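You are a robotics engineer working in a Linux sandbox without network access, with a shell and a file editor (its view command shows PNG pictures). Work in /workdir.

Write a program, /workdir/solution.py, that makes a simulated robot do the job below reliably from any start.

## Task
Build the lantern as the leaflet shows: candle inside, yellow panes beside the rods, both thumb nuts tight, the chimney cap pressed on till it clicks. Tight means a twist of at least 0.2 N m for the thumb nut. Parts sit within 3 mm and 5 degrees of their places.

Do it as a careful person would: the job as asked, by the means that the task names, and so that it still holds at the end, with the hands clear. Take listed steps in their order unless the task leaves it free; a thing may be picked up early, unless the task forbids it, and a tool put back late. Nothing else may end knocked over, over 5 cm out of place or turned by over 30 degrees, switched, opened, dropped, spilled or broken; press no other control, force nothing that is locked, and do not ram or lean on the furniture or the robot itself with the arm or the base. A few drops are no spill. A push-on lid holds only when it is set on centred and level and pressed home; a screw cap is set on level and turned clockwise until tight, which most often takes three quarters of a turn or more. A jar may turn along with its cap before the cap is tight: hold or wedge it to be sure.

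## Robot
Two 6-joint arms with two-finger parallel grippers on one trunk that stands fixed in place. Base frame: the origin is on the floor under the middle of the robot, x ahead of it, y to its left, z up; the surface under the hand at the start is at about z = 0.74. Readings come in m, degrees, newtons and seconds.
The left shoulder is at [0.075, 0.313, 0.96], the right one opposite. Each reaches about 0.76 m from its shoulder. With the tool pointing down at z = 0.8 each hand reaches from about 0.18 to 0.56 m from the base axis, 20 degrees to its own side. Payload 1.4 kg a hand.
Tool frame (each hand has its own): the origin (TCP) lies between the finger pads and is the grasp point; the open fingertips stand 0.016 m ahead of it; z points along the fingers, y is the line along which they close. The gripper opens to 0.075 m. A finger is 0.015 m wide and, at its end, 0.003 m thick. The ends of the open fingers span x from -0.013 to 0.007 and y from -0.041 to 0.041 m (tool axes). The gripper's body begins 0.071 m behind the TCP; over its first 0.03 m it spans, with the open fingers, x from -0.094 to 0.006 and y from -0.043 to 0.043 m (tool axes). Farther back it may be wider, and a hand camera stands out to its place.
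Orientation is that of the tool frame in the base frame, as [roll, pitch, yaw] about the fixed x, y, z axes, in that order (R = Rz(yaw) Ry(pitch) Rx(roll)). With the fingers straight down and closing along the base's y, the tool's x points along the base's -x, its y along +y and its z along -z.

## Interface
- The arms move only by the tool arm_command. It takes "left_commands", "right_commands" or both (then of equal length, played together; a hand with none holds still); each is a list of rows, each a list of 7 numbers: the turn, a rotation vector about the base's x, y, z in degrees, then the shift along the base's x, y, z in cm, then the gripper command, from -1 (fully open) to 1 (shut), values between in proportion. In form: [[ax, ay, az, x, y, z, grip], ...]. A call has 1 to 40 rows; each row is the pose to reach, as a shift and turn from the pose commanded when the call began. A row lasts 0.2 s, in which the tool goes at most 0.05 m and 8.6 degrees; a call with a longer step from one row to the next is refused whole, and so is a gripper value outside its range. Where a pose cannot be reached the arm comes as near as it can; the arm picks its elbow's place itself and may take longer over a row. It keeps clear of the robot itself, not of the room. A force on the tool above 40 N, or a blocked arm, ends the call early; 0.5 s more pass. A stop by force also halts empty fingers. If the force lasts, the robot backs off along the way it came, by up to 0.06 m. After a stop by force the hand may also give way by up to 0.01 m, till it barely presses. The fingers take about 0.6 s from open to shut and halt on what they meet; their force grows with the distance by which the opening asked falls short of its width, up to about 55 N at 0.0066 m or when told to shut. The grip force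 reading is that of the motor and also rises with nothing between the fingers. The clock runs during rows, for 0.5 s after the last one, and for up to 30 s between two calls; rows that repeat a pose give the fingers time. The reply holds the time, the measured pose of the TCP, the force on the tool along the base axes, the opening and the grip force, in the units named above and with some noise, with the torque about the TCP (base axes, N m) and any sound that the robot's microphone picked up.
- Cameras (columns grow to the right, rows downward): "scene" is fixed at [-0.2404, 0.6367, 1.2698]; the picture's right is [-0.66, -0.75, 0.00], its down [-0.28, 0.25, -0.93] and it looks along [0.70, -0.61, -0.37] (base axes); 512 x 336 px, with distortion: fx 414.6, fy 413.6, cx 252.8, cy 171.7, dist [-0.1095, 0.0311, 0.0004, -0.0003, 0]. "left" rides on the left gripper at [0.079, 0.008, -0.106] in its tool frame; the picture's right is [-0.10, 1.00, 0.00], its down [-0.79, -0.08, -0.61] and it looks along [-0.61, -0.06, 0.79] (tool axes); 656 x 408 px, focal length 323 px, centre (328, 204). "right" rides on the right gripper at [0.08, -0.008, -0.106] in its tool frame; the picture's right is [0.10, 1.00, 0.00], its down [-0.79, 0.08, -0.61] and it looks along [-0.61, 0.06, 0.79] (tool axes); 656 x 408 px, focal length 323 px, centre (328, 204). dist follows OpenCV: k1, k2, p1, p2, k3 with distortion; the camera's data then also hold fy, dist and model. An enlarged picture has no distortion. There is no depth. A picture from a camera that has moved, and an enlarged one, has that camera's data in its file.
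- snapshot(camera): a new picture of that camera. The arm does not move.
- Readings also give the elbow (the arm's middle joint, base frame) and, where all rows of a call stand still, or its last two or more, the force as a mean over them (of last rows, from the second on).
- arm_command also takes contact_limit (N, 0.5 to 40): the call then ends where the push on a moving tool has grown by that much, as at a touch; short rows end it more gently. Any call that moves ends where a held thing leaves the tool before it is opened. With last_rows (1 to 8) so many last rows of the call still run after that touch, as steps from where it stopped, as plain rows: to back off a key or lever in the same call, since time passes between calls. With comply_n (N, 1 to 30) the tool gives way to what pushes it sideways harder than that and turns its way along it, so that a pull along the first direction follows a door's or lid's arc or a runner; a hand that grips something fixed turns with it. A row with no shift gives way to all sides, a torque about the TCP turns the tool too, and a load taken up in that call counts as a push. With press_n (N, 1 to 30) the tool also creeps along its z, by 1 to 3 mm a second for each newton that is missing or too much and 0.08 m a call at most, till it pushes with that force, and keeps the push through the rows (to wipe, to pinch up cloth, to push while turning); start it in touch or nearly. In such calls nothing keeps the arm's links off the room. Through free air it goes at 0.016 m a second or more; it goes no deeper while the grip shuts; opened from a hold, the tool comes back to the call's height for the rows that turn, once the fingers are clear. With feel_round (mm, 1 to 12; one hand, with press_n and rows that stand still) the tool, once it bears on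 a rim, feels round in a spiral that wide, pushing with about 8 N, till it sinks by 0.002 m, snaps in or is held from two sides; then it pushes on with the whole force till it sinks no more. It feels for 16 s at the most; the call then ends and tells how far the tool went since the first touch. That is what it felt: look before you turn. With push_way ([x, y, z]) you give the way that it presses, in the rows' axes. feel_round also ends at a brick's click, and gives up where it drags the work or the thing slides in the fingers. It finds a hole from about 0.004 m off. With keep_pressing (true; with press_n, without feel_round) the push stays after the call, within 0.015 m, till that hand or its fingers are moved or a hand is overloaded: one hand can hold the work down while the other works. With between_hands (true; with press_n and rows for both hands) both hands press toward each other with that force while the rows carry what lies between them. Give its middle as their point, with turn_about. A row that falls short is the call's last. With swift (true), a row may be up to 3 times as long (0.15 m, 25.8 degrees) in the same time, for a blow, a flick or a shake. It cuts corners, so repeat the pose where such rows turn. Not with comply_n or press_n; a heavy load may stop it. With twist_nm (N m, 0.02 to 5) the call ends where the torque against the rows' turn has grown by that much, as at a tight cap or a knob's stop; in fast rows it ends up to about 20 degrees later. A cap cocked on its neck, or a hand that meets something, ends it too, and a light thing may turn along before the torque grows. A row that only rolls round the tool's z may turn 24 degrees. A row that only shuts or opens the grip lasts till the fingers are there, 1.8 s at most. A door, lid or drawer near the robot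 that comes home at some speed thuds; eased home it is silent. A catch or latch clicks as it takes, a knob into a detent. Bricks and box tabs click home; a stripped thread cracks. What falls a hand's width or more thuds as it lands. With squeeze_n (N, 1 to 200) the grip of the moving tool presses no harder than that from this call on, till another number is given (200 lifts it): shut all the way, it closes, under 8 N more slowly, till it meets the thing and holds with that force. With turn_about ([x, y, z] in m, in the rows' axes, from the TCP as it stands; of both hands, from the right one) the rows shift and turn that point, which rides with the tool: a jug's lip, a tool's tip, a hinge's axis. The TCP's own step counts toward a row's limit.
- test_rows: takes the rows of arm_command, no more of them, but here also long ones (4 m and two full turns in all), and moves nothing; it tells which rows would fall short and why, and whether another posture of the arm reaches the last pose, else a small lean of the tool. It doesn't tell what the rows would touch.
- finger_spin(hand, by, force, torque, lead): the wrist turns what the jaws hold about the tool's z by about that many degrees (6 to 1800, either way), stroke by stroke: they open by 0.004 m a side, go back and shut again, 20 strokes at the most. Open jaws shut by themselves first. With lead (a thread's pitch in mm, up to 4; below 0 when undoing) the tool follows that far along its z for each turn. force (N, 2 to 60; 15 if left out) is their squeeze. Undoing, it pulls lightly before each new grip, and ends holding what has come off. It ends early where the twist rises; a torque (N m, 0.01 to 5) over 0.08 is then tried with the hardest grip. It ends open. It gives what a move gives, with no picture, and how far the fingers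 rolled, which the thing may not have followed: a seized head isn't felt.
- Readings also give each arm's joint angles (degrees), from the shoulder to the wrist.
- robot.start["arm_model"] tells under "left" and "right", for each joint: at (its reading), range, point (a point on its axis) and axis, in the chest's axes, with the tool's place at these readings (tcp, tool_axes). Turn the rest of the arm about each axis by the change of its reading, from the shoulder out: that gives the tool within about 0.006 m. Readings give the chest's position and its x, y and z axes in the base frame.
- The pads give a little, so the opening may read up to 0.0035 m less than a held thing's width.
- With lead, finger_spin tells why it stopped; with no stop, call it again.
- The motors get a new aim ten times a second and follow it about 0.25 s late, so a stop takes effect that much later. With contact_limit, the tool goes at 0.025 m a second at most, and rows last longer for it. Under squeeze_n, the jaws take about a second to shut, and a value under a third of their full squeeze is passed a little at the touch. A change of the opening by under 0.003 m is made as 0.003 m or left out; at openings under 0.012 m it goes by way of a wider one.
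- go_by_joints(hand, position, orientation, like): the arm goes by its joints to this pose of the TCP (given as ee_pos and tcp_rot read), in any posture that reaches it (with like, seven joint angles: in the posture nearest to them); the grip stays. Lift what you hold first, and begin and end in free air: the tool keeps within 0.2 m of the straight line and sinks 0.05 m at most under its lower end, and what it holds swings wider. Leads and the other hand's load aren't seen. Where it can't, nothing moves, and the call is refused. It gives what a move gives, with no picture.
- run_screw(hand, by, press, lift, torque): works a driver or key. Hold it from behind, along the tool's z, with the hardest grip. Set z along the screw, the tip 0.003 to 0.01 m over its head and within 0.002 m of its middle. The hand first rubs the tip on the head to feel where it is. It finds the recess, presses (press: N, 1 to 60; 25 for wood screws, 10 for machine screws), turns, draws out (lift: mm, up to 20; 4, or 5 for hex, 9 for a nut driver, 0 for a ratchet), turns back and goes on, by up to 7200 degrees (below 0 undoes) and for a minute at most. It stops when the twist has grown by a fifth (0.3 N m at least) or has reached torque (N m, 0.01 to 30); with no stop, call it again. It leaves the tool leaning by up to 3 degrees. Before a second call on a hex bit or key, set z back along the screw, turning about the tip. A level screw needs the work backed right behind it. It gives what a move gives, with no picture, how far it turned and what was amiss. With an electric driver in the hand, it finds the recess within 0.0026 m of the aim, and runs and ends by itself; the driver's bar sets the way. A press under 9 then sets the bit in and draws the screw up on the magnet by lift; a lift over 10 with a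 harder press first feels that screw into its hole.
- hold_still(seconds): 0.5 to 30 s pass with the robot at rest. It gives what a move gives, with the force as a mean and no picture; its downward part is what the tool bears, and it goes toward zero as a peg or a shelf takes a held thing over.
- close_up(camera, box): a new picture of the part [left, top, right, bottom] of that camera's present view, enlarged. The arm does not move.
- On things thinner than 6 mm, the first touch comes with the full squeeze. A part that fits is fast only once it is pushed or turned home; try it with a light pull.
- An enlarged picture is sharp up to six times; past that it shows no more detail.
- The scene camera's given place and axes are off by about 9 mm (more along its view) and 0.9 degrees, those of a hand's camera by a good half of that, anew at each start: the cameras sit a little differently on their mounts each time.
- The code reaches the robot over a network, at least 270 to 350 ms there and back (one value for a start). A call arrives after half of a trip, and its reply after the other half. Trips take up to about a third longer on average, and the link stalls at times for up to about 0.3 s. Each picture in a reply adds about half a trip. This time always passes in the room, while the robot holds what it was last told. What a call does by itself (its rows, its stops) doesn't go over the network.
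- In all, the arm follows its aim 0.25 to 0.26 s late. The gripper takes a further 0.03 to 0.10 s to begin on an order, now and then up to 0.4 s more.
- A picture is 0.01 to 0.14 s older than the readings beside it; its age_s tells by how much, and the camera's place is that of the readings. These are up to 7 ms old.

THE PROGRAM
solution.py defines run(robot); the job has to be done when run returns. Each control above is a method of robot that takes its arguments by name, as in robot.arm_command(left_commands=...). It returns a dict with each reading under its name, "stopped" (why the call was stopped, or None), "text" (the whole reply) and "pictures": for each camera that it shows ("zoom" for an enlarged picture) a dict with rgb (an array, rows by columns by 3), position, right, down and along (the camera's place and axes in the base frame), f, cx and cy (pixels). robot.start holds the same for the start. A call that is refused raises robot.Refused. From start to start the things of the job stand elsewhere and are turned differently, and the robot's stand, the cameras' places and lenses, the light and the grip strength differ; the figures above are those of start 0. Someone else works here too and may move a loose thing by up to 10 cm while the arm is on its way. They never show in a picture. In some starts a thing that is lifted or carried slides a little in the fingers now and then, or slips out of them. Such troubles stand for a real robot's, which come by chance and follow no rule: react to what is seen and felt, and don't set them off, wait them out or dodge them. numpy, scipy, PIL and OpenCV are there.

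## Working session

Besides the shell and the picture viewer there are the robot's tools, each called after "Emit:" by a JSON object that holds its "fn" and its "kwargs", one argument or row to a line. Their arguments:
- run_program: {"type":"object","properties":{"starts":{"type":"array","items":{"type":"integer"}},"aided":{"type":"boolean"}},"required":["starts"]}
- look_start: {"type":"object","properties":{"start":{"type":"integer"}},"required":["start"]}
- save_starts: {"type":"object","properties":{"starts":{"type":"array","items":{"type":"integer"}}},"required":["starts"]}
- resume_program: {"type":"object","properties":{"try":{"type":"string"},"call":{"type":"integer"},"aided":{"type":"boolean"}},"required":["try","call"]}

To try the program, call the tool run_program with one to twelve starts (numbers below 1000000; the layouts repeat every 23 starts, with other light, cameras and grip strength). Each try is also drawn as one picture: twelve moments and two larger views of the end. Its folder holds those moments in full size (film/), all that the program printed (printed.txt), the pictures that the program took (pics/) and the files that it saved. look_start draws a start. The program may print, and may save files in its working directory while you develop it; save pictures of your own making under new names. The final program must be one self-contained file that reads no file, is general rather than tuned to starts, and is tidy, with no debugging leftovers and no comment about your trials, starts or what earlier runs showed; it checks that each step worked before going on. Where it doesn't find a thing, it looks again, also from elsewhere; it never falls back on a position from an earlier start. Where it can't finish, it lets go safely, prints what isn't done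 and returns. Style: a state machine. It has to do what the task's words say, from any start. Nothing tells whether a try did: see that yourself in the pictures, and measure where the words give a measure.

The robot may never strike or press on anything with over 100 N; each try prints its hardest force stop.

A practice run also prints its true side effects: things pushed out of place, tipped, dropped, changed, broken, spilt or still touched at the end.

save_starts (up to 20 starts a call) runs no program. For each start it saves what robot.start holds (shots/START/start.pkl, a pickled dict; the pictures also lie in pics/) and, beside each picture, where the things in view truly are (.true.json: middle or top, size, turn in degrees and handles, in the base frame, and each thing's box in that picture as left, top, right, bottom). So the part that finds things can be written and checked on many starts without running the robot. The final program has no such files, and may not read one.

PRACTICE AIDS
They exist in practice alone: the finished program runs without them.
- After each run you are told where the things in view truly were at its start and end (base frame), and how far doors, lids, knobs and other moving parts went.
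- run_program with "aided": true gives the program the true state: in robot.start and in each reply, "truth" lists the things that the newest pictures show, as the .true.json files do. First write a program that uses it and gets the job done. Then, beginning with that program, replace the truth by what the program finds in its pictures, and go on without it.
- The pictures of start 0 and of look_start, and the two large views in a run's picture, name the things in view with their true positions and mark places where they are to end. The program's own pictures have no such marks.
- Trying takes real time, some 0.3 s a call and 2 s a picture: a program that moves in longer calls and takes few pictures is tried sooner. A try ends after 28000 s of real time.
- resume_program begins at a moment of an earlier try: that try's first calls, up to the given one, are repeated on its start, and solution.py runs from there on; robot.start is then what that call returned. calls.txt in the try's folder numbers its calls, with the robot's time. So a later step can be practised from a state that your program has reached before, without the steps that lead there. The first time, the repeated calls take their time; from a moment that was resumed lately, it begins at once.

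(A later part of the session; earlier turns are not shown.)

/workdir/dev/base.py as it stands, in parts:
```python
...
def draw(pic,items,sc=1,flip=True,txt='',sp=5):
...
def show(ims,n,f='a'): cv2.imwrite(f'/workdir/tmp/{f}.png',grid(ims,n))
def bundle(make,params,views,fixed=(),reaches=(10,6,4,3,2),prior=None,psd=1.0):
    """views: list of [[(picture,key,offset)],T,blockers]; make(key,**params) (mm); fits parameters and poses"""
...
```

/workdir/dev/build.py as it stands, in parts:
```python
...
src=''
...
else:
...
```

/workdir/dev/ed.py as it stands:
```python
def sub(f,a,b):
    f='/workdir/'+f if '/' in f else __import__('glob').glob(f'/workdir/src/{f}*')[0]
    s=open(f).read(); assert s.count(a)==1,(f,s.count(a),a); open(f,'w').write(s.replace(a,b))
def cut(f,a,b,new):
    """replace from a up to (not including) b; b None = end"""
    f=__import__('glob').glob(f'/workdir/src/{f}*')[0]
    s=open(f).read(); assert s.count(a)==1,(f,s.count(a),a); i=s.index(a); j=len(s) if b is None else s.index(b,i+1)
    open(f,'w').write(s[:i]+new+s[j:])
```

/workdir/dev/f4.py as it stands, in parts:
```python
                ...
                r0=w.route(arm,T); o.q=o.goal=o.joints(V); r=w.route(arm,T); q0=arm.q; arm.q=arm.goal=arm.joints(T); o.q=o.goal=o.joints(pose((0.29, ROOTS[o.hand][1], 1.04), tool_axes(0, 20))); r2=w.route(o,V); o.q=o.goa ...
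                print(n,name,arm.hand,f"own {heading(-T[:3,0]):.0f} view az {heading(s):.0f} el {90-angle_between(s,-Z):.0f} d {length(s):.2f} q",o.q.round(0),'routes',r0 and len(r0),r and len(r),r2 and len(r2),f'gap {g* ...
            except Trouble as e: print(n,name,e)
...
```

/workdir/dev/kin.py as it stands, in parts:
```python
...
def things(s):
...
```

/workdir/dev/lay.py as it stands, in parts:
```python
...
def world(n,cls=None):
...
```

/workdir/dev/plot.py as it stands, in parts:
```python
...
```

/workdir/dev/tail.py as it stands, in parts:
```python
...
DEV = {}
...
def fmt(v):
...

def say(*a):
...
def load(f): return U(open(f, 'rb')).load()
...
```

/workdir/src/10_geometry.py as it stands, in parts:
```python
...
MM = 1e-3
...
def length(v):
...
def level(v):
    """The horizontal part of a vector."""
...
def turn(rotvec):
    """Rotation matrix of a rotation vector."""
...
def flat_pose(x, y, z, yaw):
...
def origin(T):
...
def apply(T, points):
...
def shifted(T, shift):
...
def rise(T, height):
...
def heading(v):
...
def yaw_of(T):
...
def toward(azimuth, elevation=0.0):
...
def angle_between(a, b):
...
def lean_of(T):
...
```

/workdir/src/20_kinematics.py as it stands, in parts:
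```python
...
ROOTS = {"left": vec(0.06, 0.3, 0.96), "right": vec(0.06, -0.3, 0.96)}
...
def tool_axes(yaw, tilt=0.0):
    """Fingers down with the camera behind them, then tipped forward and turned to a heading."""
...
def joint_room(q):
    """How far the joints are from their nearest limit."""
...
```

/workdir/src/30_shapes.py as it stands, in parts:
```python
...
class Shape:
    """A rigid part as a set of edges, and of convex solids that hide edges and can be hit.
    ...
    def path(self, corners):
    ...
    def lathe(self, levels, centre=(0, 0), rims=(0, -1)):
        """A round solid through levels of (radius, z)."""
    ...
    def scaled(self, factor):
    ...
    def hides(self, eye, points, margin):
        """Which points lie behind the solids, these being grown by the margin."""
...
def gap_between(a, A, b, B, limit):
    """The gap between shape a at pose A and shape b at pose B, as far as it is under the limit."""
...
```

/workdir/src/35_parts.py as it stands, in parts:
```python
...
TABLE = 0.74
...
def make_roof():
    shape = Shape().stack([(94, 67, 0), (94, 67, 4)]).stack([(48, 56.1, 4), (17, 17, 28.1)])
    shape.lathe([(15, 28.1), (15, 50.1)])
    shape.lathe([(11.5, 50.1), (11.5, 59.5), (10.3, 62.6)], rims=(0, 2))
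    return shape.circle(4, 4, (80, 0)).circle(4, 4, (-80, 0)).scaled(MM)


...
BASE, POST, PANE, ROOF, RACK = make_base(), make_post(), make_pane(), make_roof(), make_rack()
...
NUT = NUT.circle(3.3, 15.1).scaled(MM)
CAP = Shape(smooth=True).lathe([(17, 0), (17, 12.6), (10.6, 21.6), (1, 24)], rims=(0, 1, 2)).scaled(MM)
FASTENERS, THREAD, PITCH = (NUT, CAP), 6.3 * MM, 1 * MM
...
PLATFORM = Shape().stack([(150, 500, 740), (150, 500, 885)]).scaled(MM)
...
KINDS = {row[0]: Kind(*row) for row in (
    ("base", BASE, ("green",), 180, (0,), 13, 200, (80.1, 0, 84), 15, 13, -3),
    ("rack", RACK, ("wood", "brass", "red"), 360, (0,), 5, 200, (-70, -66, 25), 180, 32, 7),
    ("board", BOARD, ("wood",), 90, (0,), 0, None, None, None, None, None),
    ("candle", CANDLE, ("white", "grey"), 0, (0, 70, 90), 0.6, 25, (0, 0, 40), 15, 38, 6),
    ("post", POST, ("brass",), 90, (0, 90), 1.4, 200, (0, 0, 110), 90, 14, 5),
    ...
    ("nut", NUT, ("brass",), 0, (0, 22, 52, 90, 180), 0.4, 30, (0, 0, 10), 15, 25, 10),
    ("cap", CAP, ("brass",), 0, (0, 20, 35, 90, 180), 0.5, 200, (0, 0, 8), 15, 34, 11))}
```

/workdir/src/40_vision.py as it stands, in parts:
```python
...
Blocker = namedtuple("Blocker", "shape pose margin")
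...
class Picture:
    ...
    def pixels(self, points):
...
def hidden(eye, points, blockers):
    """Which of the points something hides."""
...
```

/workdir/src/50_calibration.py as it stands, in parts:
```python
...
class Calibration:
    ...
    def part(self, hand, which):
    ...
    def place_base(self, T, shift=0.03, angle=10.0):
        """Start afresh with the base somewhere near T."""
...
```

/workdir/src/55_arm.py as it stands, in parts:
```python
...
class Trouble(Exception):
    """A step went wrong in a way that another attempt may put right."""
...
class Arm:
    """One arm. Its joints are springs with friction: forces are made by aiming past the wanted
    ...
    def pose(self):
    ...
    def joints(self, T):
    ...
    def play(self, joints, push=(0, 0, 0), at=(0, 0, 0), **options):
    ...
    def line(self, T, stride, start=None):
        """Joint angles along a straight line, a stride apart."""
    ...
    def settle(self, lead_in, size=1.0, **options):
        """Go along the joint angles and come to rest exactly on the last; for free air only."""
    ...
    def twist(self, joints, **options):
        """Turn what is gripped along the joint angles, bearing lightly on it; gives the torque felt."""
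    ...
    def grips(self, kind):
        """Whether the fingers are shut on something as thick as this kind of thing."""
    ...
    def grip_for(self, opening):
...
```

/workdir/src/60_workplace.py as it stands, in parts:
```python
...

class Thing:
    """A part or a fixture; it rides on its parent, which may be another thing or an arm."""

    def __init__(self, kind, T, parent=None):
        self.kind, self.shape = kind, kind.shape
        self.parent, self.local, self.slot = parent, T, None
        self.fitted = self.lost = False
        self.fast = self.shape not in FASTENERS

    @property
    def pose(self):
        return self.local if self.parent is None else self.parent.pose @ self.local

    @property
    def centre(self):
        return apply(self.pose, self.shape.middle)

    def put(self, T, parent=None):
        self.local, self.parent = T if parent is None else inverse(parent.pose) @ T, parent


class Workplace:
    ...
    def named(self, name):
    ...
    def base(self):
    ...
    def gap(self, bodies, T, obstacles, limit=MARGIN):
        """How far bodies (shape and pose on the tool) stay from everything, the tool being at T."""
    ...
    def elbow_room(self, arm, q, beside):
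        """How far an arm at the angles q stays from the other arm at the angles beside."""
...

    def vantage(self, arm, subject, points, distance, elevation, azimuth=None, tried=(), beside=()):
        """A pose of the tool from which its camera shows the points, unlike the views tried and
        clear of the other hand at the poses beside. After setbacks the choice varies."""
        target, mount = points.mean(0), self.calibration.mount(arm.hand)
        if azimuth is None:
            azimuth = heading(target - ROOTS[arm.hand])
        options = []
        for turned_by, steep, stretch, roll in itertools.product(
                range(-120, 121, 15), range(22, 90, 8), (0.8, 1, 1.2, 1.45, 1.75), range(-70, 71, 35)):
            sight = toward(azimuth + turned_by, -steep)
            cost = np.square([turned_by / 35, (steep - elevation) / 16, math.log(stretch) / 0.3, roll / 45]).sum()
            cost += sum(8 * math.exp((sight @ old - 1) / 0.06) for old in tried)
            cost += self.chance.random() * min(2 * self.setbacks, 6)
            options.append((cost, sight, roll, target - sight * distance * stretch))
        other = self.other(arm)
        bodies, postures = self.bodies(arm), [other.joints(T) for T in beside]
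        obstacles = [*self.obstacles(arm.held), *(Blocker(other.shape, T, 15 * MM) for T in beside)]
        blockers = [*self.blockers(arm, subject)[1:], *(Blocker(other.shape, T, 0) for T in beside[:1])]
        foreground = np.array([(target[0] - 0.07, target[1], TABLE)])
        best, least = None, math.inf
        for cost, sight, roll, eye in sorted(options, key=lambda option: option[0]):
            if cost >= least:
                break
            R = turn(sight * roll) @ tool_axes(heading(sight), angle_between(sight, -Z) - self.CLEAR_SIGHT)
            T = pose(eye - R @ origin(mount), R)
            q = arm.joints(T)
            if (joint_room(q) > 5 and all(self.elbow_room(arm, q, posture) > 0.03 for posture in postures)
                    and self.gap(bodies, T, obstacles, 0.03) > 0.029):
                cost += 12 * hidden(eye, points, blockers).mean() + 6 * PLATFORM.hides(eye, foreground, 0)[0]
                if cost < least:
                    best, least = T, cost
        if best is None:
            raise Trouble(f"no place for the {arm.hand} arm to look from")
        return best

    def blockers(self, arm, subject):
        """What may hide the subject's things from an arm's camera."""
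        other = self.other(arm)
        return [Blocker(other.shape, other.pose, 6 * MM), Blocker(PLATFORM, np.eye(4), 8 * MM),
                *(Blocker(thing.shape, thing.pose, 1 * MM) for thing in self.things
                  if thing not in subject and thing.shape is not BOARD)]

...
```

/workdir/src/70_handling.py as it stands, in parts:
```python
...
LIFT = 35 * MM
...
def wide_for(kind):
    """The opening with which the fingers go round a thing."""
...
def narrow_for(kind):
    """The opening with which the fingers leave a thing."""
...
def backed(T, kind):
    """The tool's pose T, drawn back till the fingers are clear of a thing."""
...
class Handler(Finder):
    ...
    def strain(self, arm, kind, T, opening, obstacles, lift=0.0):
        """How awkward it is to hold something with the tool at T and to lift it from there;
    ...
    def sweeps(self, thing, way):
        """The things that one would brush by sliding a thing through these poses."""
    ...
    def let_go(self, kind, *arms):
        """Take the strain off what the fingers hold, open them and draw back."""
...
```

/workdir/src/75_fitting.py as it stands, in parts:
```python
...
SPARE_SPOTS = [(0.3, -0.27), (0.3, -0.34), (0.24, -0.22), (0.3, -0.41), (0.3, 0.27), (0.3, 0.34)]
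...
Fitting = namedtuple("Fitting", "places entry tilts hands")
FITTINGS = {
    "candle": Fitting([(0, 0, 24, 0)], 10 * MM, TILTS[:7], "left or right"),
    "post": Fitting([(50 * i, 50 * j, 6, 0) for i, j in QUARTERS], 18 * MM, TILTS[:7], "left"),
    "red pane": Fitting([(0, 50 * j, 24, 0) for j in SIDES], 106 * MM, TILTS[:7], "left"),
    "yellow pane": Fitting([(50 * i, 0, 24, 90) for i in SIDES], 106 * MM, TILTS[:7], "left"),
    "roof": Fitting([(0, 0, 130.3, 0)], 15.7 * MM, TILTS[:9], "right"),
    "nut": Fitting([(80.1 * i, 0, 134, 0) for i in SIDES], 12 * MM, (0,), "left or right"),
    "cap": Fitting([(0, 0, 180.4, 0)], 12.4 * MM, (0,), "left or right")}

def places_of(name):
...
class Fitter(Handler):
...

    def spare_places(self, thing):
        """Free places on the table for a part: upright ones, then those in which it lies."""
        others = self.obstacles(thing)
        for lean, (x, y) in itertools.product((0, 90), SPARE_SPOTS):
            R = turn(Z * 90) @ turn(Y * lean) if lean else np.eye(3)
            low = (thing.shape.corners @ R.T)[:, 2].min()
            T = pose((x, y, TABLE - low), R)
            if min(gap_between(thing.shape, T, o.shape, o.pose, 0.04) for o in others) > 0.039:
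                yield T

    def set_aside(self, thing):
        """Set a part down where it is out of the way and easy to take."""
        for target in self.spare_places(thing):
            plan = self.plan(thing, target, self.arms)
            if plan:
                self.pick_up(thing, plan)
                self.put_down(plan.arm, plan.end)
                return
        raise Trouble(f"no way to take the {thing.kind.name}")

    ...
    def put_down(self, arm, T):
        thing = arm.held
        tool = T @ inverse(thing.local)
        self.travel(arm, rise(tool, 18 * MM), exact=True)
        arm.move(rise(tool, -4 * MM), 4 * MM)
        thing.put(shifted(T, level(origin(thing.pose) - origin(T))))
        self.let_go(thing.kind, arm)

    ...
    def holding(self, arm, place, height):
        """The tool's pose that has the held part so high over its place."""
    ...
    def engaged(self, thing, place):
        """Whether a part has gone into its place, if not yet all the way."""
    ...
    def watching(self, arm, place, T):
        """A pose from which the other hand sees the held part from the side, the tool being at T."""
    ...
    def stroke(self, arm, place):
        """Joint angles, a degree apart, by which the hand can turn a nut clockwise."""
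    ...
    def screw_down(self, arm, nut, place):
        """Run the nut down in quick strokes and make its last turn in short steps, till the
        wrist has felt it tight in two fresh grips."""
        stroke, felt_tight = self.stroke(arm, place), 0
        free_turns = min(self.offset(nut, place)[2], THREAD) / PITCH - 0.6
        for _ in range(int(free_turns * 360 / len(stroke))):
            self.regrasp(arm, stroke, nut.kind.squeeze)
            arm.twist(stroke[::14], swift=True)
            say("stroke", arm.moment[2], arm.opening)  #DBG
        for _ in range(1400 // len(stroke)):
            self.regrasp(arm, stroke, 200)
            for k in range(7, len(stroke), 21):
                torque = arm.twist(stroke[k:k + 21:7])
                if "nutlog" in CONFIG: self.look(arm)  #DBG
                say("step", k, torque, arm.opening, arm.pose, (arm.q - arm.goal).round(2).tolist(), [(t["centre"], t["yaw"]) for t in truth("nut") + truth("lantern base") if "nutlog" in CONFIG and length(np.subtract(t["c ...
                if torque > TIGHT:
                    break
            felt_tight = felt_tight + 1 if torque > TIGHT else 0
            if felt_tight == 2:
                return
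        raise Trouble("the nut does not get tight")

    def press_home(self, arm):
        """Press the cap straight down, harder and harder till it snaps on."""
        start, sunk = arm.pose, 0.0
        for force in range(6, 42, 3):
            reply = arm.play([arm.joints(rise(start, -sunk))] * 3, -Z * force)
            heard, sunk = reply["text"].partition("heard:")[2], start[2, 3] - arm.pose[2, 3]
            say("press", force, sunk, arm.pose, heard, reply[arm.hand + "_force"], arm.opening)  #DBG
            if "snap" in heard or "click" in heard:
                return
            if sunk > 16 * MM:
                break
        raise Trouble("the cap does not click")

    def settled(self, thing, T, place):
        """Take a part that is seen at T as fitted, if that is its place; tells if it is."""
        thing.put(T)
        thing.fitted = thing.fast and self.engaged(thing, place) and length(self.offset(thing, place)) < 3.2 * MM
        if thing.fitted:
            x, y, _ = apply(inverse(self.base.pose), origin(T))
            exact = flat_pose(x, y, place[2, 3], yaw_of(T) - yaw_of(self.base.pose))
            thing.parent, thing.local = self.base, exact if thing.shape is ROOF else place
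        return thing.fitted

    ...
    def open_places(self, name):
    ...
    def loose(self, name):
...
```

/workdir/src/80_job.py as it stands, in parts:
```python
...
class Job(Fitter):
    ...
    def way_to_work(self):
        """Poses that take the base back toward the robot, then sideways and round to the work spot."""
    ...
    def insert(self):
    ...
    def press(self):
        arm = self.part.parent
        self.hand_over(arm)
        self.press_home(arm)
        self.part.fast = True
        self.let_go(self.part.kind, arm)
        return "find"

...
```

```bash
cd /workdir && cat dev/lay.py; cat src/30_shapes.py | sed -n 1,150p
```

```text
"""layouts from the true files, as a Handler with a stub robot"""
from base import *
class Stub:
    def __init__(s,st): s.start=st; s.calls=0
def truths(n):
    out=[]
    for f in sorted(glob.glob(f'/workdir/shots/{n}/pics/*.true.json')):
        for t in json.load(open(f))['things']:
            if not any(t['name']==o['name'] and length(np.subtract(t['centre'],o['centre']))<0.004 for o in out): out.append(t)
    return out
def world(n,cls=None):
    st=pickle.load(open(f'/workdir/shots/{n}/start.pkl','rb')); w=(cls or Handler)(Stub(st)); ts=truths(n)
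    g=lambda k:[t for t in ts if k in t['name']]
    b=g('lantern base')[0]; w.things.append(Thing(KINDS['base'],np.eye(4),w.calibration)); w.calibration.place_base(flat_pose(*b['centre'][:2],TABLE,b['yaw']))
    posts=np.array(sorted(t['centre'] for t in g('grooved post'))); yaw=heading(posts[-1]-posts[0]); R=turn(Z*yaw)
    assert len(posts)==4,n
    c=posts.mean(0)+R[:,1]*.066
    rack=Thing(KINDS['rack'],flat_pose(c[0],c[1],TABLE,yaw)); w.things.append(rack)
    for x in RACK_ROW:
        w.things.append(Thing(KINDS['post'], pose(vec(x, -66, 10) * MM), rack))
        w.things.append(Thing(KINDS['red pane' if x > 0 else 'yellow pane'], flat_pose(x * MM, 40 * MM, 10 * MM, 90), rack))
    for k,nm in (('lantern roof','roof'),('parts board','board'),('thumb nut','nut'),('chimney cap','cap'),('candle','candle')):
        for t in g(k):
            kind=KINDS[nm]; R=turn(Z*t['yaw'])@turn(Y*t['tilt'])
            w.things.append(Thing(kind,pose(t['centre']-R@kind.shape.middle,R)))
    for arm in w.arms:
        arm.q=arm.goal=arm.joints(pose((0.29, ROOTS[arm.hand][1], 1.04), tool_axes(0, 20)))
    w.ts=ts
    return w
# ---------------------------------------------------------------- edge models


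class Shape:
    """A rigid part as a set of edges, and of convex solids that hide edges and can be hit.
    Of a smooth one only the outline shows reliably."""

    def __init__(self, smooth=False):
        self.lines, self.circles, self.cones, self.solids = [], [], [], []
        self.smooth = smooth

    def path(self, corners):
        self.lines += list(zip(corners, corners[1:]))
        return self

    def loop(self, corners):
        return self.path([*corners, corners[0]])

    def circle(self, radius, z, centre=(0, 0)):
        self.circles.append((vec(*centre, z), radius))
        return self

    def solid(self, corners):
        planes = np.unique(ConvexHull(corners).equations.round(6), axis=0)
        self.solids.append((np.asarray(corners, float), planes))
        return self

    def stack(self, levels, centre=(0, 0)):
        """A square-cut solid through levels of (half x, half y, z)."""
        rings = np.array([rectangle(a, b, z, centre) for a, b, z in levels])
        self.loop(rings[0]).loop(rings[-1])
        for k in range(4):
            self.path(rings[:, k])
        return self.solid(np.vstack(rings))

    def lathe(self, levels, centre=(0, 0), rims=(0, -1)):
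        """A round solid through levels of (radius, z)."""
        for k in rims:
            self.circle(*levels[k], centre)
        for (r0, z0), (r1, z1) in zip(levels, levels[1:]):
            self.cones.append((vec(*centre, z0), r0, vec(*centre, z1), r1))
        spokes = np.array([toward(a) for a in range(0, 360, 10 if self.smooth else 20)])
        return self.solid(np.vstack([vec(*centre, z) + r * spokes for r, z in levels]))

    def scaled(self, factor):
        other = Shape(self.smooth)
        other.lines = [(np.multiply(a, factor), np.multiply(b, factor)) for a, b in self.lines]
        other.circles = [(c * factor, r * factor) for c, r in self.circles]
        other.cones = [tuple(v * factor for v in cone) for cone in self.cones]
        other.solids = [(c * factor, p * (1, 1, 1, factor)) for c, p in self.solids]
        return other

    def add(self, other, T):
        """Take in another shape, which stands upright at the pose T."""
        self.lines += list(apply(T, np.reshape(other.lines, (-1, 2, 3))))
        self.circles += [(apply(T, c), r) for c, r in other.circles]
        self.cones += [(apply(T, a), r0, apply(T, b), r1) for a, r0, b, r1 in other.cones]
        self.solids += [(apply(T, c), p @ inverse(T)) for c, p in other.solids]
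        return self

    @cached_property
    def corners(self):
        return np.vstack([corners for corners, _ in self.solids])

    @cached_property
    def middle(self):
        return (self.corners.min(0) + self.corners.max(0)) / 2

    @cached_property
    def extent(self):
        return self.corners.max(0) - self.middle

    @cached_property
    def radius(self):
        return np.linalg.norm(self.corners - self.middle, axis=1).max()

    @cached_property
    def skin(self):
        """Points spread over the solids' surfaces."""
        lines = [corners[[face[k - 1], face[k]]] for corners, _ in self.solids
                 for face in ConvexHull(corners).simplices for k in range(3)]
        points = np.vstack([self.corners, spread_along(lines, 8 * MM)[0]])
        return points[np.unique((points / (3 * MM)).round(), axis=0, return_index=True)[1]]

    def samples(self, eye, spacing):
        """Points on the edges as seen from the eye, and the edges' directions there."""
        points, ways = ([part] for part in spread_along(self.lines + self._outlines(eye), spacing))
        for centre, radius in self.circles:
            a = np.linspace(0, 2 * np.pi, max(10, int(2 * np.pi * radius / spacing)), False)
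            points.append(centre + radius * np.column_stack([np.cos(a), np.sin(a), 0 * a]))
            ways.append(np.column_stack([-np.sin(a), np.cos(a), 0 * a]))
        return np.vstack(points), np.vstack(ways)

    def _outlines(self, eye):
        lines = []
        for a, r0, b, r1 in self.cones:
            v = eye - a
            grazing = (r0 + (r1 - r0) * v[2] / (b[2] - a[2])) / max(math.hypot(*v[:2]), 1e-9)
            if abs(grazing) < 1:
                for side in (-1, 1):
                    spoke = toward(heading(v) + side * math.degrees(math.acos(grazing)))
                    lines.append((a + r0 * spoke, b + r1 * spoke))
        return lines

    def hides(self, eye, points, margin):
        """Which points lie behind the solids, these being grown by the margin."""
        hidden = np.zeros(len(points), bool)
        rays = points - eye
        miss = np.linalg.norm(np.cross(unit(rays), self.middle - eye), axis=1)
        near = miss < self.radius + 2 * abs(margin)
        if near.any():
            for _, planes in self.solids:
                start = planes[:, :3] @ eye + planes[:, 3] - margin
                rate = planes[:, :3] @ rays[near].T
                at = -start[:, None] / np.where(np.abs(rate) < 1e-12, 1e-12, rate)
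                enter = np.where(rate < 0, at, 0).max(0)
                leave = np.where(rate >= 0, at, 1).min(0)
                hidden[near] |= enter < np.minimum(leave, 1)
        return hidden

    def distance(self, points):
        """About how far each point lies outside the solids."""
        return np.min([(planes[:, :3] @ points.T + planes[:, 3:]).max(0)
                       for _, planes in self.solids], axis=0)


def spread_along(lines, spacing):
    """Evenly spaced points on straight lines, and the lines' directions there."""
    lines = np.array(lines, float).reshape(-1, 2, 3)
    spans = lines[:, 1] - lines[:, 0]
    counts = (np.linalg.norm(spans, axis=1) / spacing).astype(int) + 1
    line = np.repeat(np.arange(len(lines)), counts)
    share = (np.arange(len(line)) - (np.cumsum(counts) - counts)[line] + 0.5) / counts[line]
    return lines[line, 0] + share[:, None] * spans[line], unit(spans)[line]


def gap_between(a, A, b, B, limit):
    """The gap between shape a at pose A and shape b at pose B, as far as it is under the limit."""
    gap = limit
    if length(apply(A, a.middle) - apply(B, b.middle)) < a.radius + b.radius + limit:
        for one, other, T in ((a, b, inverse(B) @ A), (b, a, inverse(A) @ B)):
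            points = apply(T, one.skin)
            points = points[(np.abs(points - other.middle) < other.extent + limit).all(1)]
            if len(points):
                gap = min(gap, other.distance(points).min())
    return gap


def rectangle(a, b, z, centre=(0, 0)):
    return vec(*centre, z) + np.array([(a, b, 0), (-a, b, 0), (-a, -b, 0), (a, -b, 0)])
```

```bash
cd /workdir/dev && cat > fitcap.py <<'E'
from base import *
def make(key,**p):
    return Shape(smooth=True).lathe([(p['r0'],0),(p['r0'],p['h1']),(p['r2'],p['h2']),(p['r3'],p['h3']),(0.5,24)],rims=(0,1,2,3)).scaled(MM)
P=dict(r0=17,h1=12.6,r2=10.6,h2=21.6,r3=5,h3=23.3)
views=[]
for f in sorted(glob.glob('/workdir/runs/02[4-8]*/dbg/*_cap.pkl')):
    l,ps,shape,fit,more,tr=load(f)
    if fit and fit.share>.78 and len(ps)==2 and 'observe' not in l:
        for p in ps: views.append([[(p,'')],fit.pose,p.blockers])
print(len(views))
bundle(make,P,views,reaches=(6,4,3,2),fixed=('r3',))
ims=[]
for v in views[:8]:
    p=v[0][0][0]; c=apply(v[1],CAP.middle); u=p.pixels(c); s=.026*p.f/length(c-p.eye); sc=150/s
    im=draw(p,[(make('',**P),v[1])],sc,flip=False,sp=12); w=((u+.5)*sc).astype(int); im=cv2.copyMakeBorder(im,200,200,200,200,0)
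    ims.append(im[w[1]+50:w[1]+350,w[0]+50:w[0]+350][::-1,::-1].copy())
show(ims,4)
E
python3 fitcap.py
```

```text
28
median resid 0.16 r0=16.88(0.12) h1=13.79(0.11) r2=12.29(0.11) h2=20.27(0.17) h3=23.29(0.22)
```

View /workdir/tmp/a.png

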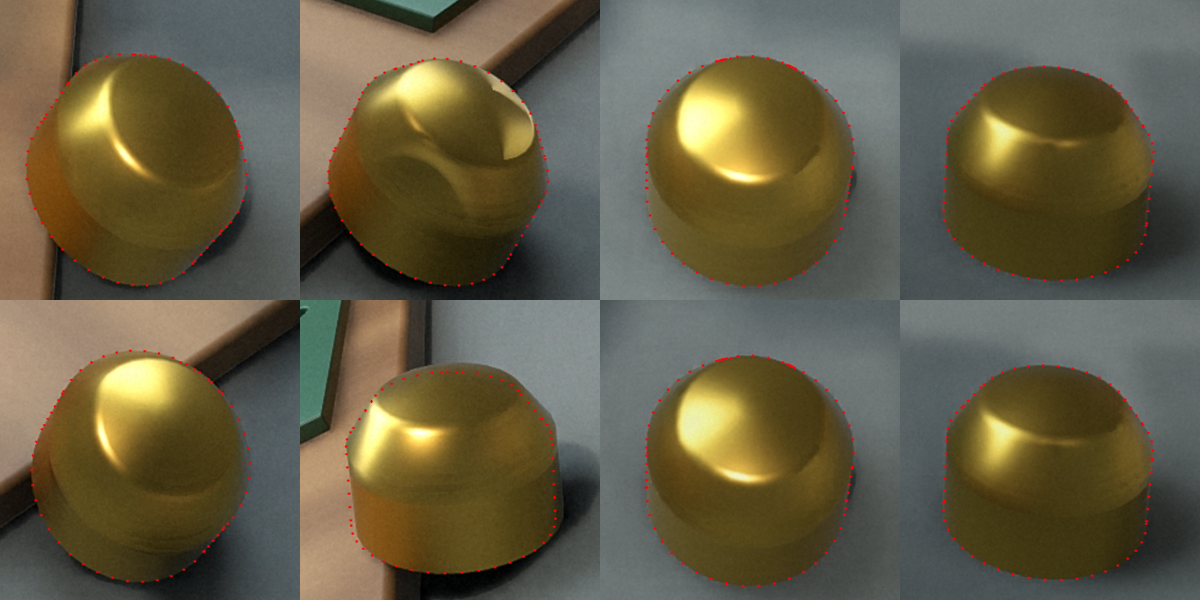

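```bash
cd /workdir
python3 - <<'E'
import sys; sys.path.insert(0,'dev')
from ed import *
sub('35','''    shape.lathe([(15, 28.1), (15, 50.1)])
    shape.lathe([(11.5, 50.1), (11.5, 59.5), (10.3, 62.6)], rims=(0, 2))''','''    shape.lathe([(15, 28.1), (15, 53.8)])
    shape.lathe([(11.5, 53.8), (11.5, 59.5), (10.3, 62.6)], rims=(0, 2))''')
sub('35','(17, 12.6), (10.6, 21.6), (1, 24)','(17, 13.8), (12.2, 20.6), (1, 24)')
sub('35','0.5, 200, (0, 0, 8), 15, 34, 11)','0.5, 30, (0, 0, 8), 15, 34, 11)')
sub('75','Fitting([(0, 0, 180.4, 0)], 12.4 * MM','Fitting([(0, 0, 184, 0)], 9.5 * MM')
cut('75','    def press_home','    def settled','''    def press_home(self, arm, cap):
        """Set the fingertips on the cap's shoulder and press harder and harder till it snaps on."""
        T = pose(origin(cap.pose) + Z * 38 * MM, tool_axes(heading(-arm.pose[:3, 0])))
        self.let_go(cap.kind, arm)
        arm.busy_with, arm.grip = cap.kind, arm.grip_for(26 * MM)
        arm.settle(arm.line(T, 8 * MM), Arm.GENTLY, squeeze_n=200)
        for force in range(3, 42, 3):
            sunk = T[2, 3] - arm.pose[2, 3]
            if sunk > 20 * MM:
                break
            heard = arm.play([arm.joints(rise(T, -sunk))] * 3, -Z * force)["text"].partition("heard:")[2]
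            say("press", force, (origin(arm.pose) - origin(T)) * 1e3, heard, DEV["robot"].last[arm.hand + "_force"], arm.opening * 1e3)  #DBG
            if "snap" in heard or "click" in heard:
                return
        raise Trouble("the cap does not click")

''')
sub('80','self.press_home(arm)','self.press_home(arm, self.part)')
sub('75','''            for k in range(7, len(stroke), 21):
                torque = arm.twist(stroke[k:k + 21:7])
''','''            step = 3 if felt_tight else 7
            for k in range(step, len(stroke), 3 * step):
                torque = arm.twist(stroke[k:k + 3 * step:step])
''')
cut('60','    def vantage','    def blockers','''    def vantage(self, arm, subject, points, distance, elevation, azimuth=None, tried=(), beside=()):
        """A pose of the tool from which its camera shows the points, unlike the views tried and
        clear of the other hand at the poses beside. After setbacks the choice varies."""
        target, mount = points.mean(0), self.calibration.mount(arm.hand)
        if azimuth is None:
            azimuth = heading(target - ROOTS[arm.hand])
        turned_by, steep, stretch, roll, pan = VIEWS.T
        sights = np.array([toward(*angles) for angles in zip(azimuth + turned_by, -steep)])
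        costs = np.square([turned_by / 35, (steep - elevation) / 16, np.log(stretch) / 0.3, roll / 45, pan / 16]).sum(0)
        costs += sum(8 * np.exp((sights @ old - 1) / 0.06) for old in tried)
        costs += self.chance.random(len(VIEWS)) * min(2 * self.setbacks, 6)
        other = self.other(arm)
        bodies, postures = self.bodies(arm), [other.joints(T) for T in beside]
        obstacles = [*self.obstacles(arm.held), *(Blocker(other.shape, T, 15 * MM) for T in beside)]
        blockers = [*self.blockers(arm, subject)[1:], *(Blocker(other.shape, T, 0) for T in beside[:1])]
        foreground = np.array([(target[0] - 0.07, target[1], TABLE)])
        best, least = None, math.inf
        for k in np.argsort(costs):
            if costs[k] >= least:
                break
            sight, eye = sights[k], target - sights[k] * distance * stretch[k]
            R = turn(sight * roll[k]) @ tool_axes(heading(sight), 90 - steep[k] - self.CLEAR_SIGHT)
            R = R @ turn(mount[:3, 1] * pan[k])
            T = pose(eye - R @ origin(mount), R)
            q = arm.joints(T)
            room = min([0.03, *(self.elbow_room(arm, q, posture) for posture in postures)]) if joint_room(q) > 5 else 0
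            if room > 0.015:
                room = self.gap(bodies, T, obstacles, room)
            if room > 0.015:
                cost = (costs[k] + 300 * (0.03 - room) + 12 * hidden(eye, points, blockers).mean()
                        + 6 * PLATFORM.hides(eye, foreground, 0)[0])
                if cost < least:
                    best, least = T, cost
                    self.view_cost = cost, VIEWS[k]  #DBG
        if best is None:
            raise Trouble(f"no place for the {arm.hand} arm to look from")
        return best

''')
sub('60','''

class Thing:''','''
# Ways to look at something: heading, steepness, distance, and the camera's roll and pan.
VIEWS = np.array(list(itertools.product(
    range(-120, 121, 15), range(22, 90, 8), (0.8, 1, 1.2, 1.45, 1.75), range(-70, 71, 35), (-22, 0, 22))))


class Thing:''')
E
cd dev; cat > x3.py <<'E'
from base import *
for f in ('028_start1/ck/100','028_start13/ck/393'):
    w=load(f'/workdir/runs/{f}.pkl'); w.setbacks=0
    arm=w.part.parent; o=w.other(arm); thing=w.part
    T=arm.pose if w.engaged(thing,w.place) else w.holding(arm,w.place,FITTINGS[thing.kind.name].entry+.014)
    t=time.time(); V=w.watching(arm,w.place,T); print(fmt(V),o.joints(V).round(0),w.view_cost,time.time()-t, w.elbow_room(o,o.joints(V),arm.joints(T)))
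E
python3 x3.py
```

```text
[[258.9 254.9 995.4] yaw 165.9 lean 138.3] [ 14. -20. 123.  68. -43. -33.] (np.float64(7.750715789409199), array([ 15. ,  22. ,   1.2, -35. ,  22. ])) 5.115592956542969 0.06628995328863205
[[ 288.6  155.  1044.1] yaw 162.1 lean 146.2] [-18. -13. 105.  63. -25.  -2.] (np.float64(8.222519118003559), array([-45. ,  30. ,   1.2, -35. ,  22. ])) 5.344813108444214 0.028053140872706078
```

```bash
cd /workdir/dev && sed -i "s/f'gap {g\*1e3:.0f}',/f'gap {g*1e3:.0f} cost {w.view_cost[0]:.1f}',/" f4.py && (timeout 560 python3 f4.py 1 5 > ../tmp/f4a.txt 2>&1 & timeout 560 python3 f4.py 12 19 > ../tmp/f4b.txt 2>&1; wait); cat ../tmp/f4a.txt ../tmp/f4b.txt | cut -c1-150
```

```text
1 candle right own 42 view az -93 el 23 d 0.33 q [-14.  -5. 134.  41. -48. -74.] routes 8 9 11 gap 15 cost 4.1 3.4s
1 post left own -78 view az 66 el 39 d 0.40 q [ -3.  -4. 114.  70.  37.  40.] routes 16 15 7 gap 23 cost 3.8 2.9s
1 post left own -78 view az 81 el 31 d 0.33 q [ -7.  -5. 133.  49.  34.  40.] routes 25 24 7 gap 25 cost 5.9 11.5s
1 post left own -78 view az 51 el 47 d 0.40 q [ 35. -13. 116.  54.  19. -18.] routes 14 13 11 gap 16 cost 3.3 2.3s
1 post left own -78 view az 81 el 39 d 0.40 q [ 17. -15. 123.  68.  37.  33.] routes 27 None 7 gap 38 cost 5.1 13.1s
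1 red pane left own -78 view az 65 el 39 d 0.39 q [ 25. -19.  99.  76.  21.  36.] routes 20 21 8 gap 37 cost 3.2 3.8s
1 red pane left own -78 view az 81 el 32 d 0.32 q [  8. -13. 113.  79.  45.  44.] routes 21 22 8 gap 16 cost 4.1 5.5s
1 yellow pane left own 12 view az 80 el 31 d 0.33 q [  2. -19. 114.  77.  39.  76.] routes 27 23 13 gap 25 cost 0.5 5.0s
1 yellow pane left own 12 view az 95 el 31 d 0.33 q [ 24.  -8. 106.  68.  39.  67.] routes 20 19 10 gap 33 cost 0.7 2.6s
1 roof right own 102 view az -55 el 42 d 0.36 q [-56. -16.  97.  75.  -1.   1.] routes 18 18 16 gap 47 cost 6.0 6.9s
1 nut right own -18 view az -70 el 24 d 0.27 q [ -3. -18. 126.  62. -52. -34.] routes 16 16 9 gap 16 cost 6.1 7.0s
1 nut right own 42 view az -108 el 23 d 0.33 q [ -24.   -6.  116.   46.  -49. -100.] routes 16 16 15 gap 19 cost 9.4 11.2s
5 candle right own 42 view az -93 el 23 d 0.33 q [-14.  -5. 134.  41. -48. -74.] routes 12 11 11 gap 14 cost 4.2 4.0s
5 post left own -78 view az 66 el 39 d 0.40 q [ -3.  -4. 114.  70.  37.  39.] routes 20 20 7 gap 22 cost 3.8 3.8s
5 post left own -78 view az 81 el 31 d 0.33 q [ -7.  -5. 133.  49.  34.  40.] routes 28 None 7 gap 25 cost 5.9 16.5s
5 post left own -78 view az 51 el 47 d 0.40 q [ 33. -12. 114.  60.   3. -29.] routes 17 17 10 gap 23 cost 5.2 4.5s
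5 post left own -78 view az 81 el 39 d 0.40 q [ 17. -14. 122.  68.  37.  32.] routes 28 None 7 gap 38 cost 5.1 15.6s
5 red pane left own -78 view az 65 el 39 d 0.39 q [ 26. -19.  99.  76.  21.  36.] routes 21 23 8 gap 39 cost 3.2 5.5s
5 red pane left own -78 view az 81 el 32 d 0.32 q [  9. -13. 113.  79.  45.  43.] routes 23 25 8 gap 15 cost 4.1 6.3s
5 yellow pane left own 12 view az 80 el 31 d 0.33 q [  3. -19. 114.  77.  39.  75.] routes 32 28 13 gap 24 cost 0.7 7.0s
5 yellow pane left own 12 view az 95 el 31 d 0.33 q [ 24.  -8. 106.  68.  38.  67.] routes 25 23 10 gap 30 cost 0.7 3.0s
5 roof right own 12 view az -93 el 23 d 0.31 q [-22.  -9. 114.  60. -38. -65.] routes 19 20 10 gap 30 cost 5.1 6.9s
5 nut right own 42 view az -108 el 23 d 0.33 q [ -24.   -6.  116.   46.  -49. -100.] routes 15 16 15 gap 18 cost 10.0 9.5s
5 cap right own -48 view az -70 el 39 d 0.33 q [-41. -14.  90.  68.   0. -11.] routes 15 18 12 gap 15 cost 3.6 4.3s
12 post left own -78 view az 66 el 39 d 0.40 q [ -3.  -4. 114.  70.  37.  39.] routes 12 13 7 gap 20 cost 3.8 2.8s
12 post left own -78 view az 81 el 31 d 0.33 q [ -7.  -5. 133.  49.  34.  40.] routes 22 23 7 gap 14 cost 6.3 10.8s
12 post left own -78 view az 51 el 47 d 0.40 q [ 35. -13. 115.  54.  19. -19.] routes 12 12 11 gap 10 cost 4.8 3.9s
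12 post left own -78 view az 81 el 39 d 0.40 q [ 17. -14. 122.  68.  37.  32.] routes 24 22 7 gap 38 cost 5.1 9.5s
12 red pane left own -78 view az 65 el 39 d 0.39 q [ 26. -19.  99.  76.  21.  36.] routes 19 21 8 gap 39 cost 3.2 2.9s
12 red pane left own -78 view az 81 el 32 d 0.32 q [  7. -15. 116.  66.  32.  24.] routes 22 26 6 gap 15 cost 5.9 7.6s
12 yellow pane left own 12 view az 80 el 31 d 0.33 q [  3. -19. 114.  77.  39.  75.] routes 20 22 13 gap 23 cost 0.8 5.9s
12 yellow pane left own 12 view az 95 el 31 d 0.33 q [ 24.  -8. 106.  68.  38.  67.] routes 16 16 10 gap 31 cost 0.7 2.5s
12 roof right own 12 view az -93 el 23 d 0.31 q [-22.  -9. 114.  60. -38. -65.] routes 19 20 10 gap 28 cost 5.3 7.3s
12 nut right own 42 view az -108 el 23 d 0.33 q [ -24.   -6.  116.   46.  -49. -100.] routes 14 14 15 gap 18 cost 9.3 10.8s
12 cap right own -48 view az -70 el 39 d 0.33 q [-41. -14.  90.  68.   0. -11.] routes 21 20 12 gap 15 cost 3.6 5.7s
19 candle right own 35 view az -70 el 31 d 0.33 q [-19. -12. 136.  36. -41. -14.] routes 10 11 11 gap 20 cost 4.1 4.5s
19 post left own -85 view az 51 el 47 d 0.40 q [  9. -16. 117.  67.  27.   8.] routes 13 11 5 gap 14 cost 3.6 2.7s
19 post left own -85 view az 81 el 31 d 0.33 q [ -5.  -4. 131.  66.  44.  61.] routes 20 23 9 gap 24 cost 4.1 7.4s
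19 post left own -85 view az 51 el 47 d 0.40 q [ 52. -12. 111.  57.   1.  -1.] routes 15 15 15 gap 24 cost 2.7 1.9s
19 post left own -85 view az 81 el 31 d 0.33 q [ 22. -10. 136.  41.  44.  25.] routes 27 30 8 gap 36 cost 4.8 11.8s
19 red pane left own -85 view az 67 el 31 d 0.33 q [  8.  -8. 110.  64.  43.  24.] routes 15 16 8 gap 18 cost 2.8 2.2s
19 red pane left own -85 view az 82 el 23 d 0.33 q [ -2. -10. 120.  82.  52.  60.] routes 18 19 9 gap 30 cost 4.7 4.7s
19 yellow pane left own 5 view az 82 el 24 d 0.33 q [ -8. -18. 121.  77.  48.  89.] routes 21 22 13 gap 47 cost 1.1 2.1s
19 yellow pane left own 5 view az 82 el 31 d 0.33 q [ 30. -19. 116.  56.  31.  43.] routes 22 20 9 gap 28 cost 0.5 3.0s
19 roof right own 15 view az -75 el 32 d 0.30 q [-25.  -4. 107.  63. -35. -16.] routes 23 22 8 gap 24 cost 5.0 8.4s
19 nut right own -25 view az -70 el 24 d 0.27 q [ -2. -16. 125.  62. -52. -34.] routes 16 16 9 gap 21 cost 5.5 5.6s
19 nut right own 35 view az -100 el 23 d 0.33 q [-27.   3. 100.  59. -46. -65.] routes 16 17 10 gap 22 cost 10.0 12.1s
19 cap right own -40 view az -70 el 24 d 0.33 q [-12. -19. 112.  67. -50. -21.] routes 24 23 9 gap 19 cost 3.7 7.4s
```

```bash
cd /workdir/dev && cat f3.py; cat > x4.py <<'E'
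from lay import *
for n in map(int,sys.argv[1:]):
    w=world(n,Job); w.things.pop(0)
    w.calibration.place_base(w.way_to_work()[-1]); print(n,fmt(w.base.pose))
    for name in ['candle']+['post']*4+['red pane']*2+['yellow pane']*2+['roof']:
        th=w.loose(name)[0]; th.parent,th.local,th.fitted=w.base,w.open_places(name)[0],True
    k=KINDS['nut']; G=grips(k,(0,))[0][1]
    for th in w.loose('nut'): print('  nut',fmt(th.pose),[(a.hand,round(min(w.strain(a,k,th.pose@g,wide_for(k),w.obstacles(),LIFT) for g in G),1)) for a in w.arms])
    for pl in places_of('nut'):
        T=w.base.pose@pl
        print('  place',fmt(T),[(a.hand,round(max(min(a.room(T@g),a.room(backed(T@g,k))) for g in G),1),round(min(w.strain(a,k,T@g,narrow_for(k),w.obstacles(),.0295) for g in G),1)) for a in w.arms])
E
python3 x4.py 5 1 12 0
```

```text
from lay import *
def desc(w,p,thing):
    T=thing.pose@p.grip; E=p.end@p.grip
    return f"{p.arm.hand[0]} t{lean_of(T@pose(R=turn(X*180))):.0f} r{p.arm.room(T):.0f}/{p.arm.room(rise(E,FITTINGS[thing.kind.name].entry+LIFT/2)):.0f} j{p.arm.joints(E)[5]:.0f}"
for n in map(int,sys.argv[1:]):
    w=world(n,Job); t0=time.time()
    w.calibration.place_base(w.way_to_work()[-1]); out=[]
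    for name in ['candle']+['post']*4+['red pane']*2+['yellow pane']*2+['roof','nut','nut','cap']:
        if not w.loose(name): out.append('unseen'); continue
        f=FITTINGS[name]; arms=[a for a in w.arms if a.hand in f.hands]
        place=max(w.open_places(name), key=lambda T: length(apply(w.base.pose, origin(T)) - ROOTS[arms[-1].hand]))
        thing=sorted(w.loose(name), key=lambda thing: thing.centre[0])[0]
        if name in('roof','nut','cap'):
            s=''
            for k in range(3):
                p=w.plan(thing,w.base.pose@place,arms,f.tilts,f.entry+LIFT/2)
                if p: s+=desc(w,p,thing); break
                for T in w.spare_places(thing):
                    p=w.plan(thing,T,w.arms)
                    if p: s+=f"[{desc(w,p,thing).split()[1]} l{lean_of(T):.0f}]"; thing.put(p.end); break
                else: s+='NONE'; break
            out.append(s)
        thing.parent,thing.local,thing.fitted=w.base,place,True
    print(n,' | '.join(out),f"{time.time()-t0:.0f}s",flush=True)
5 [[285. -20. 740.] yaw -78.0 lean 0.0]
  nut [[383.  -76.  739.4] yaw -153.0 lean 0.0] [('left', inf), ('right', inf)]
  nut [[ 485.  -137.   749.4] yaw 90.0 lean 0.0] [('left', inf), ('right', np.float64(1.8))]
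  place [[268.3  58.3 874. ] yaw -78.0 lean 0.0] [('left', 20.2, np.float64(3.6)), ('right', 13.1, np.float64(5.0))]
  place [[301.7 -98.3 874. ] yaw -78.0 lean 0.0] [('left', 5.4, np.float64(7.2)), ('right', 20.4, np.float64(3.6))]
1 [[285. -20. 740.] yaw -78.0 lean 0.0]
  nut [[ 503.  -176.   749.4] yaw 30.0 lean 0.0] [('left', inf), ('right', np.float64(3.8))]
  nut [[ 491.  -256.   749.4] yaw 92.0 lean 0.0] [('left', inf), ('right', np.float64(3.5))]
  place [[268.3  58.3 874. ] yaw -78.0 lean 0.0] [('left', 20.2, np.float64(3.6)), ('right', 13.1, np.float64(5.0))]
  place [[301.7 -98.3 874. ] yaw -78.0 lean 0.0] [('left', 5.4, np.float64(7.2)), ('right', 20.4, np.float64(3.6))]
12 [[285. -20. 740.] yaw -78.0 lean 0.0]
  nut [[ 437.7 -234.5  752. ] yaw -88.0 lean 90.0] [('left', inf), ('right', inf)]
  nut [[ 485.  -287.   749.4] yaw 90.0 lean 0.0] [('left', inf), ('right', np.float64(3.5))]
  place [[268.3  58.3 874. ] yaw -78.0 lean 0.0] [('left', 20.2, np.float64(3.6)), ('right', 13.1, np.float64(5.0))]
  place [[301.7 -98.3 874. ] yaw -78.0 lean 0.0] [('left', 5.4, np.float64(7.2)), ('right', 20.4, np.float64(3.6))]
0 [[285. -20. 740.] yaw -102.0 lean 0.0]
  nut [[ 390.  -193.   739.4] yaw 150.0 lean 0.0] [('left', inf), ('right', np.float64(3.3))]
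  nut [[ 491.  -257.   749.4] yaw 85.0 lean 0.0] [('left', inf), ('right', np.float64(3.5))]
  place [[301.7  58.3 874. ] yaw -102.0 lean 0.0] [('left', 19.1, np.float64(3.8)), ('right', 10.3, np.float64(5.5))]
  place [[268.3 -98.3 874. ] yaw -102.0 lean 0.0] [('left', 8.0, np.float64(6.1)), ('right', 20.9, np.float64(3.5))]
```

```bash
cd /workdir/dev && cat > x5.py <<'E'
from lay import *
for n in range(23):
    w=world(n,Job); w.things.pop(0); way=w.way_to_work()
    print(n,[(t.kind.name,round(gap_between(BASE,way[-1],t.shape,t.pose,.2)*1e3), t in w.sweeps(w.base,way)) for t in w.things if t.kind.name in('nut','cap','candle') and (gap_between(BASE,way[-1],t.shape,t.pose,.2)<.075 or t in w.sweeps(w.base,way))],end='; ')
print()
for n in (12,21):
    w=world(n,Job); w.things.pop(0); w.calibration.place_base(w.way_to_work()[-1]); k=KINDS['nut']
    th=max(w.named('nut'),key=lambda t:lean_of(t.pose)); print(n,fmt(th.pose),th.pose[:3,2])
    up=next(w.spare_places(th))
    for arm in w.arms:
      for hd in range(0,360,45):
        R=turn(Z*hd)@turn(Y*90); T=pose((0.3,ROOTS[arm.hand][1]*.9,TABLE+.0128),R)
        res={}
        for cost,alike in grips(k,(45,-45,60,-60)):
            t=round(angle_between(alike[0][:3,2],-Z)*np.sign(alike[0][2,0]))
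            s=min(w.strain(arm,k,T@G,wide_for(k),[],LIFT) for G in alike); s2=min(w.strain(arm,k,flat_pose(*T[:2,3],TABLE,0)@G,narrow_for(k),[],LIFT) for G in alike)
            res[t,round(cost)]=(round(s,1),round(s2,1))
        if n==12 and arm is w.right: print(arm.hand,hd,{k:v for k,v in res.items() if v[0]<99})
E
python3 x5.py 2>&1 | sed 's/np.float64//g'
```

```text
0 [('nut', 59, False), ('candle', 16, True)]; 1 [('candle', 10, True)]; 2 []; 3 []; 4 [('candle', 40, False)]; 5 [('nut', 4, True), ('candle', 30, True)]; 6 []; 7 []; 8 []; 9 []; 10 []; 11 []; 12 [('candle', 71, True)]; 13 []; 14 [('candle', 40, True)]; 15 []; 16 [('nut', 59, False), ('candle', 27, False)]; 17 [('candle', 49, True)]; 18 []; 19 [('candle', 59, False)]; 20 [('nut', 70, False)]; 21 [('candle', 72, True)]; 22 [('candle', 40, False)]; 
12 [[ 437.7 -234.5  752. ] yaw -88.0 lean 90.0] [ 0.0349 -0.9994  0.    ]
right 0 {(-60, 6): ((3.3), inf), (-60, 10): ((2.5), inf)}
right 45 {(-60, 6): ((3.0), inf), (-60, 10): ((2.1), inf)}
right 90 {(-60, 6): ((3.0), inf), (-60, 10): ((2.1), inf)}
right 135 {(-60, 10): ((9.4), inf)}
right 180 {}
right 225 {}
right 270 {(-60, 6): ((3.5), inf), (60, 6): ((5.1), inf), (-60, 10): ((2.7), inf), (60, 10): ((4.1), inf)}
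right 315 {(-60, 6): ((2.9), inf), (-60, 10): ((2.0), inf)}
21 [[ 436.  -278.   747.5] yaw 0.0 lean 53.0] [0.7986 0.     0.6018]
```

```bash
cd /workdir && python3 - <<'E'
import sys; sys.path.insert(0,'dev')
from ed import *
cut('75','    def spare_places','    def set_aside','''    def spare_places(self, thing):
        """Free places on the table for a part: upright ones, those from which a squat part
        falls upright, then those in which it lies."""
        others = self.obstacles(thing)
        aslant = [(way, 28) for way in (90, 270, 0, 180) if thing.shape in FASTENERS]
        for (way, lean), (x, y) in itertools.product([(0, 0), *aslant, (90, 90)], SPARE_SPOTS):
            R = turn(Z * way) @ turn(Y * lean)
            low = (thing.shape.corners @ R.T)[:, 2].min()
            T = pose((x, y, TABLE - low), R)
            if min(gap_between(thing.shape, T, o.shape, o.pose, 0.04) for o in others) > 0.039:
                yield T

''')
sub('75','''        thing.put(shifted(T, level(origin(thing.pose) - origin(T))))
''','''        T = shifted(T, level(origin(thing.pose) - origin(T)))
        thing.put(T if lean_of(T) > 45 else flat_pose(*T[:2, 3], TABLE, yaw_of(T)))
''')
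E
cd dev; sed -i 's/thing.put(p.end); break/thing.put(p.end if lean_of(p.end)>45 else flat_pose(*p.end[:2,3],TABLE,0)); break/' f3.py; (timeout 500 python3 f3.py 12 13 1 0 > ../tmp/f3a.txt 2>&1 & timeout 500 python3 f3.py 21 7 16 19 > ../tmp/f3b.txt 2>&1; wait); cat ../tmp/f3a.txt ../tmp/f3b.txt
```

```text
12 r t20 r20/31 j-39 | [t21 l28]l t0 r19/21 j1 | r t0 r34/21 j2 | r t0 r43/11 j-92 34s
13 r t30 r31/26 j-56 | r t20 r42/12 j-84 | r t0 r34/22 j1 | r t0 r40/11 j-91 2s
1 r t30 r28/34 j54 | r t0 r32/13 j-72 | r t0 r24/21 j2 | [t15 l0]r t0 r19/11 j-92 5s
0 r t20 r21/24 j-64 | r t0 r49/13 j-92 | r t0 r32/23 j4 | [t11 l0]r t0 r19/11 j-86 5s
21 r t30 r28/30 j38 | [t8 l0]r t0 r19/13 j-84 | r t0 r34/22 j1 | r t20 r15/11 j-91 6s
7 r t30 r25/34 j54 | r t0 r46/13 j-72 | r t0 r34/21 j2 | r t34 r22/11 j-92 4s
16 r t30 r16/34 j52 | r t0 r45/13 j-73 | r t0 r28/21 j1 | r t23 r40/11 j-93 3s
19 r t45 r47/22 j-37 | r t0 r38/13 j-78 | r t0 r34/22 j-5 | r t27 r25/10 j-84 3s
```

```bash
cd /workdir && python3 dev/build.py skip=post,red_pane,yellow_pane,nut setbacks=3
```

```text
2374 lines
```

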